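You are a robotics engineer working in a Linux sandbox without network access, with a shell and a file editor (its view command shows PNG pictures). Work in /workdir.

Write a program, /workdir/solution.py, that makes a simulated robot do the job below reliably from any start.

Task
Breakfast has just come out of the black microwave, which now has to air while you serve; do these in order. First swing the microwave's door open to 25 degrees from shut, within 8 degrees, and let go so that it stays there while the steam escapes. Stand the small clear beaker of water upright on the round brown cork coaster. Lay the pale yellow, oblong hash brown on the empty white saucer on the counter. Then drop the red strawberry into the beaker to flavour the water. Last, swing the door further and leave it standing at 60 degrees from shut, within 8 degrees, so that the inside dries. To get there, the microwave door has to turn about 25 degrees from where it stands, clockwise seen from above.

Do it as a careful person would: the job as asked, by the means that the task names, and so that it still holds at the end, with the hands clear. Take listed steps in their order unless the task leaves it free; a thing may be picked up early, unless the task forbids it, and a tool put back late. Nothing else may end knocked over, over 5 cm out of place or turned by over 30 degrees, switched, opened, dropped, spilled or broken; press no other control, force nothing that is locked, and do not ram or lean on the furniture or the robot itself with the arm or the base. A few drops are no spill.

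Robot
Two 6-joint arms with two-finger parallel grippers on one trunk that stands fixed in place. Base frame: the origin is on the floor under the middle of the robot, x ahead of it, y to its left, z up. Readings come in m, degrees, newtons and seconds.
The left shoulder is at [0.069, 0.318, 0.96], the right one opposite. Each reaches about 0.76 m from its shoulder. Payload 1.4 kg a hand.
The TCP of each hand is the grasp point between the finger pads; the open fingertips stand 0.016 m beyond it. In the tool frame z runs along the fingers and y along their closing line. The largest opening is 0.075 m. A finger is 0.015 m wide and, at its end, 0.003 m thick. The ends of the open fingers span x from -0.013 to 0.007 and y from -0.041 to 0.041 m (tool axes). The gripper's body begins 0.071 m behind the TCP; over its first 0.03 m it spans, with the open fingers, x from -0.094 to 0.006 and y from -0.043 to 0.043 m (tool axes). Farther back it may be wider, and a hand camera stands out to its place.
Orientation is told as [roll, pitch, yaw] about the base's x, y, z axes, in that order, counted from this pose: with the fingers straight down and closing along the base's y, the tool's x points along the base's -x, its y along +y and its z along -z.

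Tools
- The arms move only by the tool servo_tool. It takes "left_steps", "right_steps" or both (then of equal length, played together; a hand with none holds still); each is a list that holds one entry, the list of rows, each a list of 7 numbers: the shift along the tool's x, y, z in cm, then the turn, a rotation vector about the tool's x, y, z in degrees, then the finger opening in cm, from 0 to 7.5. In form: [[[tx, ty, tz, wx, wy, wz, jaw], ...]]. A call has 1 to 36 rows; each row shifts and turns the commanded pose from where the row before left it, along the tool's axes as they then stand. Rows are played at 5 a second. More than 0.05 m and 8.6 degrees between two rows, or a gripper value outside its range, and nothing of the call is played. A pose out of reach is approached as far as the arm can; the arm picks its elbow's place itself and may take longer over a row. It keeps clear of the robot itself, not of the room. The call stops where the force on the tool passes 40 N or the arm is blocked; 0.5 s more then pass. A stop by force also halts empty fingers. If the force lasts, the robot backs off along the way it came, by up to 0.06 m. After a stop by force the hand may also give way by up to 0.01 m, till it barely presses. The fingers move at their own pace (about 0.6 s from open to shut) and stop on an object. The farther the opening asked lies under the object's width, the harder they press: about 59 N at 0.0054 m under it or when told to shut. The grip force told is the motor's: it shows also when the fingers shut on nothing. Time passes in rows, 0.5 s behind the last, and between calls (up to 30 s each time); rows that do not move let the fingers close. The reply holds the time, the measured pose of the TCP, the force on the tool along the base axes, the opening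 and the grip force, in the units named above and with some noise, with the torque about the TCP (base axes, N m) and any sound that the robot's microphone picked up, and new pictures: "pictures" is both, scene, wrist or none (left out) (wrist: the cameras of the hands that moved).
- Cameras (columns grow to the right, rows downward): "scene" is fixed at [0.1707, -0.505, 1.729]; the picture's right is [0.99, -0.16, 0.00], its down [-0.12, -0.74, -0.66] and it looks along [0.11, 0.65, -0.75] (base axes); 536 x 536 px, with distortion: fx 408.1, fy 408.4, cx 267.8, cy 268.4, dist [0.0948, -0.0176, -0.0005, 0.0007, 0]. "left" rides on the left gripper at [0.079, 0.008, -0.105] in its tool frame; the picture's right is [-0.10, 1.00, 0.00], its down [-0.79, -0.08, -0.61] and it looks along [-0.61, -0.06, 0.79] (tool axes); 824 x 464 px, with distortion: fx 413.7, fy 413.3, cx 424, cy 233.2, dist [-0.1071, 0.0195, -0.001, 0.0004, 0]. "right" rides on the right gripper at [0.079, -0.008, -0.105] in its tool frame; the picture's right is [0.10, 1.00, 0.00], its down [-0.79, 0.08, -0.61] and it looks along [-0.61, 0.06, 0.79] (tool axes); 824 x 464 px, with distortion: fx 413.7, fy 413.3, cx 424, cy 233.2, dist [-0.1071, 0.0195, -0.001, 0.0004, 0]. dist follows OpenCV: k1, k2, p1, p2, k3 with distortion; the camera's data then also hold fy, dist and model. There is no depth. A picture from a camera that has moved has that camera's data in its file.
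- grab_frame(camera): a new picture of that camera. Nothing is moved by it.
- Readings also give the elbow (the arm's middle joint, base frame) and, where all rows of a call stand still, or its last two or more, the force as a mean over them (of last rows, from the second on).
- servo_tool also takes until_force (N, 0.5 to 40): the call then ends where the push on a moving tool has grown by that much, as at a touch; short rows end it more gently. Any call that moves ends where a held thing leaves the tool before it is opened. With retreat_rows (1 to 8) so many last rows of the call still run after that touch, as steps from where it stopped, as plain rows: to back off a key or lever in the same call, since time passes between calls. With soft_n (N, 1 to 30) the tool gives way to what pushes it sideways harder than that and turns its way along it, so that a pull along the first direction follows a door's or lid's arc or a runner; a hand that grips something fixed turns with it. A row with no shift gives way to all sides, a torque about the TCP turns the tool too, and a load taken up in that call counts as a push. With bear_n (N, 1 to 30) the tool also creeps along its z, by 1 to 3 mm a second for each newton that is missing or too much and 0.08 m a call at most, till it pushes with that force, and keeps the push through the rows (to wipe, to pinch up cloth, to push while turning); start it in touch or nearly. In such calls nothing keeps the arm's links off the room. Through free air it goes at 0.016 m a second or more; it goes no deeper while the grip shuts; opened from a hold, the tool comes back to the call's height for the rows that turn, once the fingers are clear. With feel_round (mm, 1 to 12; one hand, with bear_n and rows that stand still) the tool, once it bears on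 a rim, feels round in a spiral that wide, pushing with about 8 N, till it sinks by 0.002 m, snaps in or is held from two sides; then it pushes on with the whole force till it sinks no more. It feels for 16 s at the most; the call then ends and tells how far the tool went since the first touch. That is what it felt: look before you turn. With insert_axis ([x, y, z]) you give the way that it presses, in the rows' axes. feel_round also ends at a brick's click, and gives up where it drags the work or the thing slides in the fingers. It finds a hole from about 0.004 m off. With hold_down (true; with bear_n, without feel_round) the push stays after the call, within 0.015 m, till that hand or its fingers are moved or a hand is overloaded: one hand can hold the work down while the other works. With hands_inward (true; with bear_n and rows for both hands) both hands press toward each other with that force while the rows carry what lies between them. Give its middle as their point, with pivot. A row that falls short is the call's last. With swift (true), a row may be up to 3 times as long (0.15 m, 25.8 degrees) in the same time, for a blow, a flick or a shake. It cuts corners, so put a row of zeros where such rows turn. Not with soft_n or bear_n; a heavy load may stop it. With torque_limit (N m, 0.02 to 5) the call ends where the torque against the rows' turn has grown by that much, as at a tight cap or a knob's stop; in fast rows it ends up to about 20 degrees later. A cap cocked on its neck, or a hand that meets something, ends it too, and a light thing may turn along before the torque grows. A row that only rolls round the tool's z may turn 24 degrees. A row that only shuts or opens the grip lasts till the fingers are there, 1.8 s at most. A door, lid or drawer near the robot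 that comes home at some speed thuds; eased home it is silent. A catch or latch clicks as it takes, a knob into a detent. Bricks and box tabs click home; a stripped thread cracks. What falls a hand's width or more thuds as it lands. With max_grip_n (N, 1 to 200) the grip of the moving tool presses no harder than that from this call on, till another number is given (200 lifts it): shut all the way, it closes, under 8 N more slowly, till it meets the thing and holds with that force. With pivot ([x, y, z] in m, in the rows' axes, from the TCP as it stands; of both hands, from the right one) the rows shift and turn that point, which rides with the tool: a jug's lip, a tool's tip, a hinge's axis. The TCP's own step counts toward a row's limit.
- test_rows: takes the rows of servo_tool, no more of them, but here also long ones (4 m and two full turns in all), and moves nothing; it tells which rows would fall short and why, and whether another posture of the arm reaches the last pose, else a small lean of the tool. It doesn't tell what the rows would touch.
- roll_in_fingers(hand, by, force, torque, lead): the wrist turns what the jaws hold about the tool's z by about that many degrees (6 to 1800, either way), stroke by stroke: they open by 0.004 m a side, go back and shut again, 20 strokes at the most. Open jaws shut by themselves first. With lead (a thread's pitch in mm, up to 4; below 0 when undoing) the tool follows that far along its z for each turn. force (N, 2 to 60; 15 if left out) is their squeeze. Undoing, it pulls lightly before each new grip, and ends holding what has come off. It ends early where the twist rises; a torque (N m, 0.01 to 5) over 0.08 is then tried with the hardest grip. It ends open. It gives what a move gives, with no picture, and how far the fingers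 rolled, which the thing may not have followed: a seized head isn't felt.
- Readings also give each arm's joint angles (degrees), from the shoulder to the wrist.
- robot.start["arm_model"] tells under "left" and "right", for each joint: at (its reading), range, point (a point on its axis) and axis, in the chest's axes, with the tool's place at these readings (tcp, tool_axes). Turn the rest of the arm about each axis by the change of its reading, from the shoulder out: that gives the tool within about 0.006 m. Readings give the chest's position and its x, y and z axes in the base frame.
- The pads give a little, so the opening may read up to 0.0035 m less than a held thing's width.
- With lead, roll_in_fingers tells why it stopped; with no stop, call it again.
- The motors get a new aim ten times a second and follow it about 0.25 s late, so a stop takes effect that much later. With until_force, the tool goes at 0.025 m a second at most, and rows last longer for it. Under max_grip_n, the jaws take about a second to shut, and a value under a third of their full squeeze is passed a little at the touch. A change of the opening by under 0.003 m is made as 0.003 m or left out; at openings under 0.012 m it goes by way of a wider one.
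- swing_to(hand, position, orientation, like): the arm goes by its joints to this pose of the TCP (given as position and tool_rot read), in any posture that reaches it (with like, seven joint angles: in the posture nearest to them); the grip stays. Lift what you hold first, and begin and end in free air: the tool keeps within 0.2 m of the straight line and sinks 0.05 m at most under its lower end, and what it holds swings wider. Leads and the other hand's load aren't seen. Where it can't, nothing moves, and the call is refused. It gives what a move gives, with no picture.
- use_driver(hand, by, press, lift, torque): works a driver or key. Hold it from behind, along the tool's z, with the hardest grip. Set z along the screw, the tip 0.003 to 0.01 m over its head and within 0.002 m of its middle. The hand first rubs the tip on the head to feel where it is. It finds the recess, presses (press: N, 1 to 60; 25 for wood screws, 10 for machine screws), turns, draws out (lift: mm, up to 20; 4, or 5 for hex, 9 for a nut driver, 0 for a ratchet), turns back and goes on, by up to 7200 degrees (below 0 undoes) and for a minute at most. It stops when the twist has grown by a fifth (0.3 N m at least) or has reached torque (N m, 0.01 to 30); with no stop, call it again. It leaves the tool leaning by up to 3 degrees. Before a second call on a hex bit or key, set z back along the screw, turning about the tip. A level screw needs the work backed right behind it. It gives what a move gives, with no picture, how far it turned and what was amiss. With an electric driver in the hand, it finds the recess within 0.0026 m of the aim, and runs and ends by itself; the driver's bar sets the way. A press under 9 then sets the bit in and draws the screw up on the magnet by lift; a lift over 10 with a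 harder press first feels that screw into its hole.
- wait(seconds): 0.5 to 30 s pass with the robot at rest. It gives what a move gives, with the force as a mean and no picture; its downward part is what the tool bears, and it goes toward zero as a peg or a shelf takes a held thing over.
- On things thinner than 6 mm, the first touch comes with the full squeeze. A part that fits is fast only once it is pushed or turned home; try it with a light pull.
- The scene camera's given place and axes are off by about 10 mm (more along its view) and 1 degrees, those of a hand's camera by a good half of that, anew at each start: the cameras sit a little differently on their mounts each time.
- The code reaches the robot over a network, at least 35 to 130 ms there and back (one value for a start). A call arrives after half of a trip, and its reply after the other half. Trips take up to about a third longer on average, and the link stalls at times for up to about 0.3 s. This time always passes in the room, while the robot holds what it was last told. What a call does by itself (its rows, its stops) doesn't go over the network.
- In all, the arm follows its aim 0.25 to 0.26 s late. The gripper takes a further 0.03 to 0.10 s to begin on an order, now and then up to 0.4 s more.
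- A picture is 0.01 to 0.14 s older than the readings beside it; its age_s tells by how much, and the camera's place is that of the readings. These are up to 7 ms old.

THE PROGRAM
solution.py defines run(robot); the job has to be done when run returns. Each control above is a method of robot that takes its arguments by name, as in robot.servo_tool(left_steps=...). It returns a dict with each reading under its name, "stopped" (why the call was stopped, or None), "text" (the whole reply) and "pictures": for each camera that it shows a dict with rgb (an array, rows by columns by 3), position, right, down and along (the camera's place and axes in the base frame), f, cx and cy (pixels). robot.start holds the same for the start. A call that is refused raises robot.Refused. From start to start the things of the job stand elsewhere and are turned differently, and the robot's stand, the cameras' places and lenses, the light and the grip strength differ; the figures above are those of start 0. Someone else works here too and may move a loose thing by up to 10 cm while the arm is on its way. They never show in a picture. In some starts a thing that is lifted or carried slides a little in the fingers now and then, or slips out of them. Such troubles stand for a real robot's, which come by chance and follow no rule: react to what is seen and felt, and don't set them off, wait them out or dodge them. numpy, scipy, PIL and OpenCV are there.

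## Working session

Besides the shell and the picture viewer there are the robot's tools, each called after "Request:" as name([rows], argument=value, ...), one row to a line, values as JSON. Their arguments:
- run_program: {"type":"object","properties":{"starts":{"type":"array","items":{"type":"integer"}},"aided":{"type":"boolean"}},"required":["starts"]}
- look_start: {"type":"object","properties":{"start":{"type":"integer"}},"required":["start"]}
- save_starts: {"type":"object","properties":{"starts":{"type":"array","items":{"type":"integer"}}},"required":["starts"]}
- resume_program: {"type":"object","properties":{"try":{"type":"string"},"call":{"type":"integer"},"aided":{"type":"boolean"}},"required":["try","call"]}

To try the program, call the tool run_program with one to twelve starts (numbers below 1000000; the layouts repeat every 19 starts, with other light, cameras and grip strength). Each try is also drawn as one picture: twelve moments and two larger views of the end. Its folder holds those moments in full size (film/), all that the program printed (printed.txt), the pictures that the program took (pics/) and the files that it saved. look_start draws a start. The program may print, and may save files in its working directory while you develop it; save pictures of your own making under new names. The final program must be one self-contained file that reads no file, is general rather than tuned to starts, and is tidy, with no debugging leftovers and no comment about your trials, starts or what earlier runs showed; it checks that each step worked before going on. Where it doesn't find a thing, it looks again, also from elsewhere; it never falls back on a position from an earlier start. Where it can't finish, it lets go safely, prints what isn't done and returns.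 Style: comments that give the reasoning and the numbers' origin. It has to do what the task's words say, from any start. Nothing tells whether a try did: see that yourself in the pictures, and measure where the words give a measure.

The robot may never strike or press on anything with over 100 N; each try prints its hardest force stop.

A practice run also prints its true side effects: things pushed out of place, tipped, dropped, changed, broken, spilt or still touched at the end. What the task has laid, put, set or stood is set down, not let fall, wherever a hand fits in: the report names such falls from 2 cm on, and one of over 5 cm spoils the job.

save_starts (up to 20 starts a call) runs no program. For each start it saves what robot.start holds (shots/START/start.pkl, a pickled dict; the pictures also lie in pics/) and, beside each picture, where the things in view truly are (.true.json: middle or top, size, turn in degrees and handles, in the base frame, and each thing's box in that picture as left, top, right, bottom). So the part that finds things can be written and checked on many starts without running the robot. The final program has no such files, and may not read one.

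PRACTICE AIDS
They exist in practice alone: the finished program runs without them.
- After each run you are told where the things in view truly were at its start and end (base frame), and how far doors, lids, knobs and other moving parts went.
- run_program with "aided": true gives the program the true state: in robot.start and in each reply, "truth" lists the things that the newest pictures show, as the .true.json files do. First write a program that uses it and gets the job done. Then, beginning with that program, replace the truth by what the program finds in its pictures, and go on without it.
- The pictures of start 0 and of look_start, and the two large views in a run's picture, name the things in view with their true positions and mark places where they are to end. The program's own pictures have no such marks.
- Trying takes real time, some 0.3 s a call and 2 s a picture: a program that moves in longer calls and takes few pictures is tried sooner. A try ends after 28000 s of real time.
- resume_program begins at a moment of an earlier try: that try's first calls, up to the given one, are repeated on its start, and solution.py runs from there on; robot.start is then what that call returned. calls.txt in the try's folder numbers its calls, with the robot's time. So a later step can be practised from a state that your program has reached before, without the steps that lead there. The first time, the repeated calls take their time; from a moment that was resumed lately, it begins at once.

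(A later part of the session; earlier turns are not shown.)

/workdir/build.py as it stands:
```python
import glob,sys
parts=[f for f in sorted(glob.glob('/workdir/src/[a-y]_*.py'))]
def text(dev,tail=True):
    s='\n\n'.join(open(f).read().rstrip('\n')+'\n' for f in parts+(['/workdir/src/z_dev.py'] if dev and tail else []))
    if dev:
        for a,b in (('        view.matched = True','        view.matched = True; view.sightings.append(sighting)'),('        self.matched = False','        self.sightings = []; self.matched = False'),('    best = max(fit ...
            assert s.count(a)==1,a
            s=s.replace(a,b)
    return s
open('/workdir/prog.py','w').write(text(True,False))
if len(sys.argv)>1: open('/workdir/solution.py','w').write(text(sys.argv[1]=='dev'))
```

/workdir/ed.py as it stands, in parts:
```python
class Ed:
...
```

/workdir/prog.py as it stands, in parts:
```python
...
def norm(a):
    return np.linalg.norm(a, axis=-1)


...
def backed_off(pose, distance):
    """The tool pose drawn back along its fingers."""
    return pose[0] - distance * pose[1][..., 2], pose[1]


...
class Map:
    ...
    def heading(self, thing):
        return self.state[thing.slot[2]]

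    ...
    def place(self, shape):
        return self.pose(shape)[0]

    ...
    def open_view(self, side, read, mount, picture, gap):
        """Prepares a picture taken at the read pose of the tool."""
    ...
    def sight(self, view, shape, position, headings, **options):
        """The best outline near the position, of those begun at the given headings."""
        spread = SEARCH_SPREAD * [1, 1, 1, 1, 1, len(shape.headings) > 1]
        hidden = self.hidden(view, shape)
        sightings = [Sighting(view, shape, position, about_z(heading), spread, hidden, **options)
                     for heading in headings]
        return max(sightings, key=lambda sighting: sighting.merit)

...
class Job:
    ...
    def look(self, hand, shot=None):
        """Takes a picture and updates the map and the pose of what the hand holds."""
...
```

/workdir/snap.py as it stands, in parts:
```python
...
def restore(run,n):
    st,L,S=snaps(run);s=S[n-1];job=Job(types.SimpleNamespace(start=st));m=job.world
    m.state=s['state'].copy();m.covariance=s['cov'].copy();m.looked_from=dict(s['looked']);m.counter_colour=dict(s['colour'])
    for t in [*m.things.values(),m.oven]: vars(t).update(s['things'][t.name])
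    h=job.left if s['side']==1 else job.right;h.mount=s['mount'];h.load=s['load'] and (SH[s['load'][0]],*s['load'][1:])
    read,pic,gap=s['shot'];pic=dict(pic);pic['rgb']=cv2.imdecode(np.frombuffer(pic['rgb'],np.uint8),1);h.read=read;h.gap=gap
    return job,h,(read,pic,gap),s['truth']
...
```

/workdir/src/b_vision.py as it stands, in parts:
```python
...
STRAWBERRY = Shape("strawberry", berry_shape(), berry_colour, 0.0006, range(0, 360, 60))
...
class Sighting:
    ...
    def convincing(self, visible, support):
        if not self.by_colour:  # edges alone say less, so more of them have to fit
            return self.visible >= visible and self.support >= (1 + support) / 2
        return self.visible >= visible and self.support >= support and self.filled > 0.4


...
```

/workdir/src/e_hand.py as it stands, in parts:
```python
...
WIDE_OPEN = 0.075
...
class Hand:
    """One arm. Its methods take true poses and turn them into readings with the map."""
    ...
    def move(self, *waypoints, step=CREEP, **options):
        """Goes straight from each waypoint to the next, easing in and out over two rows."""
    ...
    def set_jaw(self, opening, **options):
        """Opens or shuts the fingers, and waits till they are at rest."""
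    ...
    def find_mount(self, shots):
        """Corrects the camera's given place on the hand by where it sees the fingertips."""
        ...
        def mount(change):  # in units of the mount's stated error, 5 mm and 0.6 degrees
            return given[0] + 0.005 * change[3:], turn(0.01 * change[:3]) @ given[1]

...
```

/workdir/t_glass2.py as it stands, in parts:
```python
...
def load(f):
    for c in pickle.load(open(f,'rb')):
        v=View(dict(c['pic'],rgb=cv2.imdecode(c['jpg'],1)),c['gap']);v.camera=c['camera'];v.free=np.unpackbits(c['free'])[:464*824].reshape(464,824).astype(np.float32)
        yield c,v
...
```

View /workdir/v/a.png

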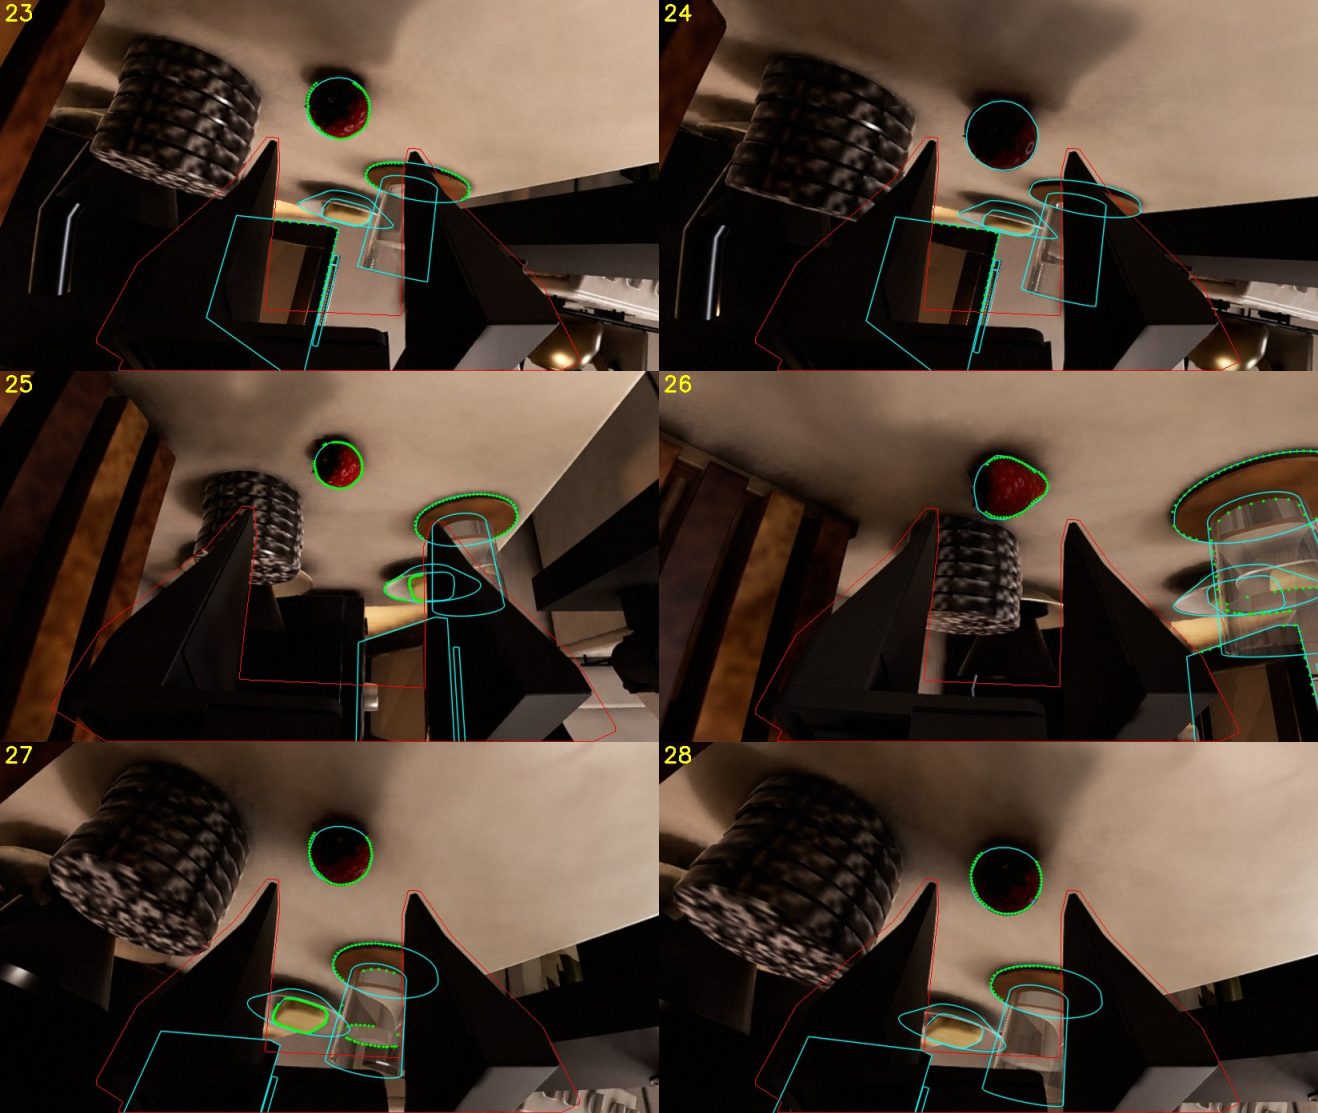

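```bash
cd /workdir && sed -n '28,122p' src/b_vision.py && sed -n '/^class Sighting/,/^def upright_frame/p' src/b_vision.py && sed -n '/def sight(/,/def discover/p' src/c_map.py
```

```text
def ramp(value, zero, one):
    return np.clip((value - zero) / (one - zero), 0, 1)


def cork_colour(light, red, blue):
    return ramp(red, 0.0, 0.36) * ramp(red, 0.9, 0.7)  # cork is at 0.36, the berry above 1


def potato_colour(light, red, blue):
    return ramp(blue, 0.0, -0.27) * ramp(red, 0.28, 0.18)  # yellow lacks blue, but isn't red


def berry_colour(light, red, blue):
    """Deep red or leaf green; the closing fills the neutral seam between the two."""
    leaf = ramp(red, -0.1, -0.35) * ramp(blue, 0.05, -0.15)  # in warm light black lacks red, but not blue
    score = np.maximum(ramp(red, 0.2, 1.0) * ramp(blue, -0.6, -0.35), leaf)
    return cv2.morphologyEx(score, cv2.MORPH_CLOSE, cv2.getStructuringElement(cv2.MORPH_ELLIPSE, (7, 7)))


def china_colour(light, red, blue, typical=0.085):
    """China is bluer than the beige counter by the typical amount, and it isn't dark."""
    pale = blue - 0.7 * red - 0.25 * np.clip(light, -0.5, 0.15)  # shade is warmer, by this slope
    bright = ramp(cv2.erode(light, np.ones((3, 3))), -1.2, -0.8)
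    return (np.clip(pale / typical, -0.6, 1.8) + 0.6) * bright - 0.6


def water_colour(light, red, blue):
    return china_colour(light, red, blue, typical=0.14)


def steel_colour(light, red, blue):
    return ramp(light, -1.5, -0.4)


def black_colour(light, red, blue):
    return ramp(light, -0.5, -1.7)


class Shape:
    """rough is how far (m) the outline in a picture may lie off the model's.

    seen lists the convex parts whose outlines show, where that isn't the whole body.
    """

    def __init__(self, name, points, colour, rough, headings=(0,), seen=None):
        self.name, self.points, self.colour, self.rough = name, points, colour, rough
        self.parts = seen or [points]
        self.seen = np.concatenate(self.parts)
        self.headings = headings  # to be tried in a search; just one for a round thing
        self.height = points[:, 2].max()
        self.radius = norm(points[:, :2]).max()


# The clear wall hardly shows, but the water does, and its surface is a sharp disc.
WATER_LEVEL = 0.0542
BEAKER = Shape("beaker", np.concatenate([ring(0.025, 0), ring(0.030, 0.080)]), water_colour, 0.0007,
               seen=[ring(0.0248, WATER_LEVEL), np.concatenate([ring(0.025, 0.005), ring(0.028, 0.052)])])
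COASTER = Shape("coaster", np.concatenate([ring(0.0455, 0), ring(0.0466, 0.0055)]),
                cork_colour, 0.0003)
# The saucer's underside merges with its shadow, so only the rim counts.
SAUCER = Shape("saucer", np.concatenate([ring(0.030, 0), ring(0.0625, 0.0242)]), china_colour, 0.0005,
               seen=[ring(0.0625, 0.0242)])
HASH_BROWN = Shape("hash brown",
                   np.concatenate([rounded_oblong(0.0805, 0.0555, 0.018, z) for z in (0.003, 0.013)]
                                  + [rounded_oblong(0.075, 0.050, 0.015, z) for z in (0, 0.016)]),
                   potato_colour, 0.0006, range(0, 180, 45))
STRAWBERRY = Shape("strawberry", berry_shape(), berry_colour, 0.0006, range(0, 360, 60))
IN_SAUCER = 0.013  # this high above the counter the hash brown rests in the saucer
DISHES = (COASTER, SAUCER)
LOOSE_THINGS = (COASTER, SAUCER, HASH_BROWN, STRAWBERRY, BEAKER)

# The microwave in axes of its own: the origin on the counter under the hinge, x into the
# oven, y to the left. The door and its handle turn about z, negatively when it opens.
HANDLE_AT = np.array([-0.038, -0.357, 0.0])
HANDLE_RADIUS, HANDLE_FOOT, HANDLE_TOP = 0.007, 0.065, 0.247
DOOR_BOX = ([0.0, -0.385, 0.015], [0.028, 0.0, 0.297])
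OVEN_BOX = ([0.0, -0.493, 0.015], [0.34, 0.0, 0.297])
# The bar's flanks mirror the black door, so it looks 0.001 to 0.002 thinner on each side.
HANDLE = Shape("handle", np.concatenate([ring(HANDLE_RADIUS - 0.0015, z, 16) + HANDLE_AT
                                         for z in (HANDLE_FOOT, HANDLE_TOP)]), steel_colour, 0.001)
DOOR = Shape("door", block(*DOOR_BOX), black_colour, 0.002)
# The shadow between its feet is as black as the box, and reaches nearly down to the counter.
OVEN = Shape("microwave", block(*OVEN_BOX), black_colour, 0.003,
             seen=[block([0.0, -0.493, 0.005], OVEN_BOX[1])])

COUNTER_HEIGHT = 0.85  # a first guess only: the filter measures it
# The part of the counter that the hands can work on (x from, x to, y from, y to).
WORKTOP = (0.24, 0.64, -0.33, 0.52)


# ------------------------------------------------------------------------------- vision

# The outer corner of a fingertip, the top of the dark wedge in a picture: x and z are the
class Sighting:
    """A shape fitted to its outline in one view, starting from the pose (position, axes).

    spread says how far it may be shifted and turned (rad) from there, along and about the
    base axes or those of frame. hidden masks the pixels that other things cover. Deep shade
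    changes the colours, so without by_colour any sharp edge counts.
    """
    SAMPLES = 64

    def __init__(self, view, shape, position, axes, spread, hidden=0, frame=np.eye(3),
                 reach=12, by_colour=True):
        self.view, self.shape, self.by_colour = view, shape, by_colour
        self.position, self.axes = position, axes
        self.free = view.free * (1 - hidden)
        self.visible = self.support = self.filled = self.merit = 0.0
        self.local = np.zeros((0, 3))
        middle = shape.seen.mean(axis=0)
        if view.depth(position + axes @ middle) < 0.04:
            return
        change = np.zeros(6)

        def pose(change):
            step = change * spread
            turned = turn(frame @ step[3:]) @ axes
            return position + frame @ step[:3] + (axes - turned) @ middle, turned

        def misfit(change):
            off = self.residuals(*pose(change)) / self.tolerance
            return np.concatenate([np.sign(off) * np.sqrt(np.log1p(off ** 2)), change])  # Cauchy's loss

        for search in (reach, reach * 2 // 3, 5, 4):
            if not self.find_edges(search):
                return
            change = least_squares(misfit, change, max_nfev=12).x
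            self.position, self.axes = pose(change)
        off = abs(self.residuals(self.position, self.axes)) / self.tolerance
        self.merit = np.exp(-off ** 2).sum() / self.SAMPLES
        good = off < 2
        self.local, self.edges, self.normals = self.local[good], self.edges[good], self.normals[good]
        self.support = good.sum() / (self.visible * self.SAMPLES)
        inside = view.cover(shape.seen @ self.axes.T + self.position) * self.free
        self.filled = (view.score(shape) * inside).sum() / max(inside.sum(), 1)

    def residuals(self, position, axes, camera=None):
        """Pixels from the model's outline to the edges found, along the outline's normals."""
        pixels = self.view.project(self.local @ axes.T + position, camera)
        off = dot(pixels - self.edges, self.normals)
        # How thick the bar looks depends on what it mirrors, so only its length tells its distance.
        return off - off.mean() if self.shape is HANDLE else off

    def outline(self, points, count):
        """Evenly spaced points of a part's outline: model points, pixels and outward normals."""
        view = self.view
        corners = view.project(points @ self.axes.T + self.position)
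        hull = cv2.convexHull(corners.astype(np.float32), returnPoints=False).ravel()
        hull = np.append(hull, hull[0])
        sides = np.diff(corners[hull], axis=0)
        # The bar's short ends get a fifth of its points.
        along = np.append(0, np.cumsum(norm(sides) ** (0.7 if self.shape is HANDLE else 1) + 1e-9))
        at = (np.arange(count) + 0.5) / count * along[-1]
        side = np.searchsorted(along, at) - 1
        share = ((at - along[side]) / np.diff(along)[side])[:, None]
        local = points[hull[side]] * (1 - share) + points[hull[side + 1]] * share
        pixels = view.project(local @ self.axes.T + self.position)
        normals = sides[side][:, ::-1] * [1, -1] / (norm(sides[side])[:, None] + 1e-9)
        return local, pixels, normals * np.sign(dot(normals, pixels - pixels.mean(axis=0)).sum())

    def find_edges(self, search):
        """Looks across the outline, search pixels either way, for the drop in the colour score."""
        view = self.view
        outlines = [self.outline(part, self.SAMPLES // len(self.shape.parts)) for part in self.shape.parts]
        local, pixels, normals = map(np.concatenate, zip(*outlines))
        steps = np.arange(-search - 4, search + 4.1, 0.5)
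        tangents = normals[:, ::-1] * [1, -1]
        lines = pixels[:, None] + steps[:, None] * normals[:, None]
        windows = np.lib.stride_tricks.sliding_window_view

        def drop_in(image, weights):  # five lines side by side average the grain away
            profile = np.mean([view.sample(image, lines + k * tangents[:, None])
                               for k in (-3, -1.5, 0, 1.5, 3)], axis=0)
            return windows(profile, 17, axis=1) @ np.concatenate([weights, [0], -weights])

        if self.by_colour:
            drop = drop_in(view.score(self.shape), STEP_WEIGHTS)
        else:  # the gains make 7 % in brightness or 4 % in hue the faintest edge
            drops = [drop_in(channel, SHARP_WEIGHTS) for channel in view.channels]
            drop = norm(np.stack(drops, axis=-1) * [3.5, 6, 6])
        clear = windows(view.sample(self.free, lines), 17, axis=1).min(axis=-1) > 0.99
        steps = steps[8:-8]
        peak = clear[:, :-2] & clear[:, 2:] & (drop[:, 1:-1] >= np.maximum(drop[:, :-2], drop[:, 2:]))
        # Of several edges the nearer one counts for more.
        merit = np.minimum(drop[:, 1:-1], 0.8) * peak * np.exp(-0.5 * (steps[1:-1] / search) ** 2)
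        row, best = np.arange(self.SAMPLES), merit.argmax(axis=1) + 1
        before, top, after = drop[row, best - 1], drop[row, best], drop[row, best + 1]
        offset = steps[best] + 0.25 * (before - after) / np.minimum(before - 2 * top + after, -1e-6)
        seen = clear[:, 2 * search]
        found = seen & (merit.max(axis=1) > 0) & (top > 0.25)
        self.visible = seen.mean()
        self.local, self.normals = local[found], normals[found]
        self.edges = (pixels + offset[:, None] * normals)[found]
        depth = np.median(view.depth(local @ self.axes.T + self.position))
        self.tolerance = 0.5 + self.shape.rough * view.picture["f"] / max(depth, 0.04)  # pixels
        return found.sum() >= 6

    def convincing(self, visible, support):
        if not self.by_colour:  # edges alone say less, so more of them have to fit
            return self.visible >= visible and self.support >= (1 + support) / 2
        return self.visible >= visible and self.support >= support and self.filled > 0.4


def upright_frame(tool):
    def sight(self, view, shape, position, headings, **options):
        """The best outline near the position, of those begun at the given headings."""
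        spread = SEARCH_SPREAD * [1, 1, 1, 1, 1, len(shape.headings) > 1]
        hidden = self.hidden(view, shape)
        sightings = [Sighting(view, shape, position, about_z(heading), spread, hidden, **options)
                     for heading in headings]
        return max(sightings, key=lambda sighting: sighting.merit)

    def sight_glass(self, view, x, y, merit):
        """The beaker by its edges alone, if it fits that well near a point of this grid.

        Its colour is no help where it mirrors the strawberry or stands before something dark.
        """
        places = np.stack(grid(x, y, [self.level]), axis=-1)
        place, fit = standing_beaker(view, places + np.multiply.outer(self.lift_at(BEAKER, places), UP))
        if fit < merit:
            return None
        sighting = self.sight(view, BEAKER, place, [0], by_colour=False, reach=5)
        return sighting if sighting.visible >= 0.35 and sighting.support >= 0.4 else None

    def follow(self, view, thing):
        """Finds a known thing where it is expected, or marks it as lost if it plainly isn't."""
        shape = thing.shape
        sighting = self.sight(view, shape, self.place(shape), [self.heading(thing)])
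        if shape is STRAWBERRY and sighting.convincing(0.8, 0.4):
            # Seen end on, the berry is round: such a view may have got its heading wrong,
            # and may itself only overrule a heading that fits much worse.
            other = self.sight(view, shape, sighting.position, shape.headings)
            turned = norm(turn_between(other.axes, self.pose(shape)[1])) > 0.5
            sight = other.position - view.camera[0]
            end_on = abs(sight @ other.axes[:, 0]) > 0.6 * norm(sight)
            if turned and other.merit > sighting.merit + (0.2 if end_on else 0.06):
                self.put(thing, self.place(shape), heading_of(other.axes), 0.006)
                sighting = other
        # Past a load only a short piece of outline shows, and then nearly all of it has to fit.
        fits = sighting.convincing(0.35, 0.6) or sighting.convincing(0.2, 0.9)
        thing.fresh = fits and self.absorb(sighting)
        # The berry is red in any shade, and so small that clutter has edges to fit it.
        if not thing.fresh and sighting.visible >= 0.35 and shape is not STRAWBERRY:
            shaded = self.sight(view, shape, self.place(shape), [self.heading(thing)], by_colour=False)
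            thing.fresh = shaded.convincing(0.35, 0.6) and self.absorb(shaded)
        if not thing.fresh and shape is BEAKER:
            x, y = self.place(shape)[:2, None] + np.arange(-0.009, 0.01, 0.003)
            glass = self.sight_glass(view, x, y, 0.48)
            thing.fresh = bool(glass) and self.absorb(glass)
        return sighting

    def discover(self, view, thing, lost):
```

```bash
cd /workdir && cat > tmp_b.py <<'E'
from snap import *
for n in range(23,30):
    job,h,shot,T=restore('034_start9502',n);w=job.world
    if h.load: continue
    v=w.open_view(h.side,shot[0],h.mount,shot[1],shot[2])
    import copy
    p=w.place(STRAWBERRY);hd=w.heading(w.things[STRAWBERRY])
    v=job.look(h,shot)
    for bc in (True,False):
        s=w.sight(v,STRAWBERRY,p,[hd],by_colour=bc)
        print(n,bc,'v%.2f s%.2f f%.2f m%.2f'%(s.visible,s.support,s.filled,s.merit),((s.position-p)*1000).round(1))
E
python tmp_b.py
```

```text
23 True v1.00 s0.81 f0.51 m0.62 [ 2.8  1.1 -1.4]
23 False v1.00 s0.95 f0.50 m0.70 [ 0.8  4.4 -1.4]
24 True v1.00 s0.70 f0.34 m0.56 [ 0.   0.4 -0.6]
24 False v1.00 s1.00 f0.34 m0.80 [-0.1  2.5 -0.7]
25 True v1.00 s0.83 f0.71 m0.73 [-0.3  1.  -1.1]
25 False v1.00 s0.97 f0.70 m0.59 [ 1.5  5.9 -4. ]
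26 True v1.00 s0.61 f0.79 m0.50 [ 1.2  4.  -2.8]
26 False v1.00 s0.94 f0.78 m0.74 [ 1.9  4.  -3.8]
27 True v1.00 s0.73 f0.51 m0.57 [ 2.4 -0.3  0.4]
27 False v1.00 s1.00 f0.52 m0.75 [ 0.   4.5 -5. ]
28 True v1.00 s0.72 f0.43 m0.58 [ 0.8 -0.5 -0.1]
28 False v1.00 s1.00 f0.44 m0.75 [-0.5  1.9 -1.8]
29 True v1.00 s0.61 f0.37 m0.53 [ 0.1 -0.3 -0.9]
29 False v1.00 s0.98 f0.38 m0.80 [-1.6  1.7 -2.4]
```

```bash
cd /workdir && grep -n "convincing" src/*.py && cat > tmp_a.py <<'E'
from ed import Ed
e=Ed('b_vision.py')
e('''    def convincing(self, visible, support):''','''    def convincing(self, visible, support, filled=0.4):''')
e('''self.support >= support and self.filled > 0.4''','''self.support >= support and self.filled > filled''')
e=Ed('c_map.py')
e('''        fits = sighting.convincing(0.35, 0.6) or sighting.convincing(0.2, 0.9)
''','''        # In the hand's shade the berry's leaves are black, which leaves less of its colour.
        filled = 0.25 if shape is STRAWBERRY else 0.4
        fits = sighting.convincing(0.35, 0.6, filled) or sighting.convincing(0.2, 0.9)
''')
E
python tmp_a.py; sed -n '/def discover/,$p' src/c_map.py
```

```text
src/b_vision.py:362:    def convincing(self, visible, support):
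src/b_vision.py:387:    if not best.convincing(0.25, 0.55):
src/c_map.py:222:        if shape is STRAWBERRY and sighting.convincing(0.8, 0.4):
src/c_map.py:233:        fits = sighting.convincing(0.35, 0.6) or sighting.convincing(0.2, 0.9)
src/c_map.py:238:            thing.fresh = shaded.convincing(0.35, 0.6) and self.absorb(shaded)
src/c_map.py:255:        sightings = [sighting for sighting in sightings if sighting.convincing(0.7, 0.72 if lost else 0.85)]
src/c_map.py:268:            if same.convincing(0.7, 0.6) and self.absorb(same):
src/c_map.py:338:        if handle and handle.convincing(0.3 if oven.known else 0.6, 0.7):
src/c_map.py:345:            if body.convincing(0.15 if oven.fresh else 0.25, 0.55):
    def discover(self, view, thing, lost):
        """Searches the whole picture for a thing that is new, lost or not where it was."""
        shape = thing.shape
        places = [place + self.lift_at(shape, place) * UP for place in likely_places(view, shape, self.level)
                  if view.steepness(place) > 24]
        # These places are good to about 0.01 m, which is many pixels from nearby.
        sightings = [self.sight(view, shape, place, shape.headings,
                                reach=int(np.clip(0.01 * view.picture["f"] / view.depth(place), 12, 30)))
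                     for place in places]
        # It takes more to move a thing whose place isn't seen empty.
        sightings = [sighting for sighting in sightings if sighting.convincing(0.7, 0.72 if lost else 0.85)]
        if shape is BEAKER:  # other pale things have its faint colour too
            sightings = [sighting for sighting in sightings
                         if standing_beaker(view, sighting.position[None])[1] > 0.5]
        best = max(sightings, key=lambda sighting: sighting.merit, default=None)
        if not best and lost and shape is BEAKER:  # a saucer's rims may fit as well as 0.63
            x, y = (np.arange(*ends, 0.004) for ends in (WORKTOP[:2], WORKTOP[2:]))
            best = self.sight_glass(view, x, y, 0.66)
        if not best:
            return
        if thing.known:
            # It may be where it was, and only the arm's error was larger than expected.
            same = self.sight(view, shape, best.position, [self.heading(thing)])
            if same.convincing(0.7, 0.6) and self.absorb(same):
                thing.fresh = True
                return
        before = self.state.copy(), self.covariance.copy(), thing.known, thing.lift
        self.put(thing, best.position, heading_of(best.axes), 0.05)
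        thing.lift = self.lift_at(shape, best.position)
        thing.fresh = self.absorb(best)
        if not thing.fresh:
            self.state, self.covariance, thing.known, thing.lift = before

    def lift_at(self, shape, position):
        """Height above the counter of what would carry the shape at the position."""
        lift = 0 * position[..., 2]
        for dish, reach, height in ((COASTER, COASTER.radius, COASTER.height), (SAUCER, 0.04, IN_SAUCER)):
            if shape not in DISHES and self.things[dish].known:
                lift = np.maximum(lift, height * (norm((position - self.place(dish))[..., :2]) < reach))
        return lift

    def in_beaker(self, view):
        """Whether the view shows the strawberry's red on the water's surface, where it floats.

        It shows from above only, for the beaker's wall washes the red out.
        """
        water = view.cover(BEAKER.parts[0] + self.place(BEAKER)) * view.free
        red = (view.channels[1] > 0.35) & (view.channels[2] > -0.25)
        share = (red * water).sum() / max(water.sum(), 500)
        return share > 0.03  # the berry makes 0.1 to 0.45 of it, things behind the beaker under 0.005

    def door_doubt(self):
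        return np.sqrt(self.covariance[self.oven.slot[3], self.oven.slot[3]])

    def sight_handle(self, view):
        """The handle, where it stands bright before the black door, or None."""
        if self.oven.known:
            doubt = 3 * self.door_doubt()
            # From nearby, the arm's error alone can shift the bar by its own width.
            angles, aside = grid(np.linspace(-doubt, doubt, 1 + 2 * int(doubt / 0.4)),
                                 np.linspace(-0.015, 0.015, 13))
            axes = about_z(self.heading(self.oven) - self.door_angle - angles)
            hinges = self.place(OVEN) + aside[:, None] * axes[..., 1]
            # The nearer to what is expected, the likelier.
            weights = 1 - 0.2 * (angles / max(doubt, 1)) ** 2 - 0.1 * (aside / 0.015) ** 2
        else:
            # The door is shut at first and faces the robot roughly, somewhere at its left.
            feet = grid(np.arange(0.3, 0.6, 0.006), np.arange(0.3, 0.7, 0.003), [self.level])
            hinges = np.stack(feet, axis=-1) - HANDLE_AT
            axes = np.broadcast_to(np.eye(3), (len(hinges), 3, 3))
            weights = front_merit(view, hinges)
        merit = weights * bar_merit(view, hinges, axes)
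        best = merit.argmax()
        if merit[best] > 0.1:  # a plain bar gives 0.5
            spread = SEARCH_SPREAD * [1, 1, 1, 1, 1, 0]
            return Sighting(view, HANDLE, hinges[best], axes[best], spread, reach=9)
        return None

    def sight_door(self, view):
        """The dark outline of the door (while shut, of the whole box) that fits best."""
        shape = OVEN if self.door_angle < 1 else DOOR
        hinge, axes = self.pose(shape)
        count = int(2.5 * self.door_doubt() / 1.5)  # 1.5 degrees move the free edge by 0.01 m
        spread = SEARCH_SPREAD * [1, 1, 1, 0, 0, 0.08]
        return max((Sighting(view, shape, hinge, about_z(1.5 * step) @ axes, spread, reach=16)
                    for step in range(-count, count + 1)), key=lambda sighting: sighting.merit)

    def follow_microwave(self, view):
        """Measures the door's angle by its handle and by its outline."""
        oven = self.oven
        if not oven.known and view.camera[0][1] < 0.2:  # from far aside, its distance can't be told
            return
        handle = self.sight_handle(view)
        if handle and handle.convincing(0.3 if oven.known else 0.6, 0.7):
            if not oven.known:
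                self.reset(oven.slot, [*handle.position[:2], 0, 0], [0.05, 0.05, 4.0, 0.0])
            oven.fresh = self.absorb(handle)
            oven.known = oven.known or oven.fresh
        if oven.known:
            body = self.sight_door(view)
            if body.convincing(0.15 if oven.fresh else 0.25, 0.55):
                oven.fresh = (self.absorb(body) and self.door_doubt() < 1.2) or oven.fresh

    def take_in(self, view):
        """Updates the map with all that the picture shows."""
        for thing in [*self.things.values(), self.oven]:
            thing.fresh = False
            if thing.known:  # half a millimetre for what the shape's model gets wrong
                self.covariance[thing.slot[:2], thing.slot[:2]] += 0.0005 ** 2
        loose = [thing for thing in self.things.values() if not thing.held]
        missed = []
        for thing in loose:
            # Seen more flatly than this, a dish is a sliver that fits any bright line.
            if thing.known and view.steepness(self.place(thing.shape)) > 17:
                sighting = self.follow(view, thing)
                if sighting.visible > 0.7 and sighting.filled < 0.2:
                    missed.append(thing)
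        for thing in loose:
            if not thing.fresh:
                self.discover(view, thing, thing in missed or not thing.known)
        for thing in missed:
            if not thing.fresh:  # once more, now that the other things have fixed the camera
                sighting = self.follow(view, thing)
                thing.known = thing.fresh or sighting.visible <= 0.7 or sighting.filled >= 0.2
        berry = self.things[STRAWBERRY]
        if berry.handled and not berry.held:
            berry.held = self.things[BEAKER].known and self.in_beaker(view)
        self.follow_microwave(view)
        view.scores.clear()
```

```bash
cd /workdir && cat > tmp_a.py <<'E'
from ed import Ed
e=Ed('e_hand.py')
e('''    def check_arrival(self, allowed):''','''    def withdraw(self, goal):
        """Draws the opened fingers back; one that still touched counts as a lost load and stops it."""
        try:
            self.move(goal)
        except Blocked as stop:
            if "left the tool" not in str(stop):
                raise
            self.move(goal)

    def check_arrival(self, allowed):''')
e=Ed('f_job.py')
e('''            hand.move(backed_off(hand.pose, 0.05))
            hand.set_jaw(WIDE_OPEN)
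        self.look(hand)''','''            hand.withdraw(backed_off(hand.pose, 0.05))
            hand.set_jaw(WIDE_OPEN)
        self.look(hand)''')
e('''            hand.move(backed_off(hand.pose, max(grip.hover - depth, 0)))''','''            hand.withdraw(backed_off(hand.pose, max(grip.hover - depth, 0)))''')
e('''        hand.move(backed_off(release, grip.hover))
''','''        hand.withdraw(backed_off(release, grip.hover))
''')
E
python tmp_a.py && python build.py && cat > tmp_b.py <<'E'
from snap import *
D=pickle.load(open('exp/tipshots.pkl','rb'))
def dec(p): return dict(p,rgb=cv2.imdecode(np.frombuffer(p['rgb'],np.uint8),1))
n=0
for (run,side),(shots,m) in D.items():
    shots=[(r,dec(p),g) for r,p,g in shots]
    h=types.SimpleNamespace()
    k=5 if side==1 else 3
    if Hand.find_mount(h,shots[:k]): n+=1
    else: print(run,side,'not found with',k,'of',len(shots))
    # dimmer and brighter cameras
    for gain in (.55,1.5):
        h2=types.SimpleNamespace()
        ok=Hand.find_mount(h2,[(r,dict(p,rgb=np.clip(p['rgb']*gain,0,255).astype('uint8')),g) for r,p,g in shots[:k]])
        d=norm(h2.mount[0]-h.mount[0])*1000
        if not ok or d>.7: print(run,side,gain,ok,round(d,1))
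print(n,len(D))
E
python tmp_b.py; awk 'length>110' src/[a-y]*.py
```

```text
024_start3816 1 not found with 5 of 5
024_start3816 1 0.55 False 0.0
024_start3816 1 1.5 True 9.4
033_start9503 -1 1.5 False 5.6
119 120
```

```bash
cd /workdir && python build.py dev && rm -rf /tmp/src_035 && cp -r src /tmp/src_035 && df -h /workdir | tail -1 && free -g | head -2
```

```text
/dev/vda        252G  7.0G   75G   9% /
               total        used        free      shared  buff/cache   available
Mem:               3           0           3           0           0           3
```

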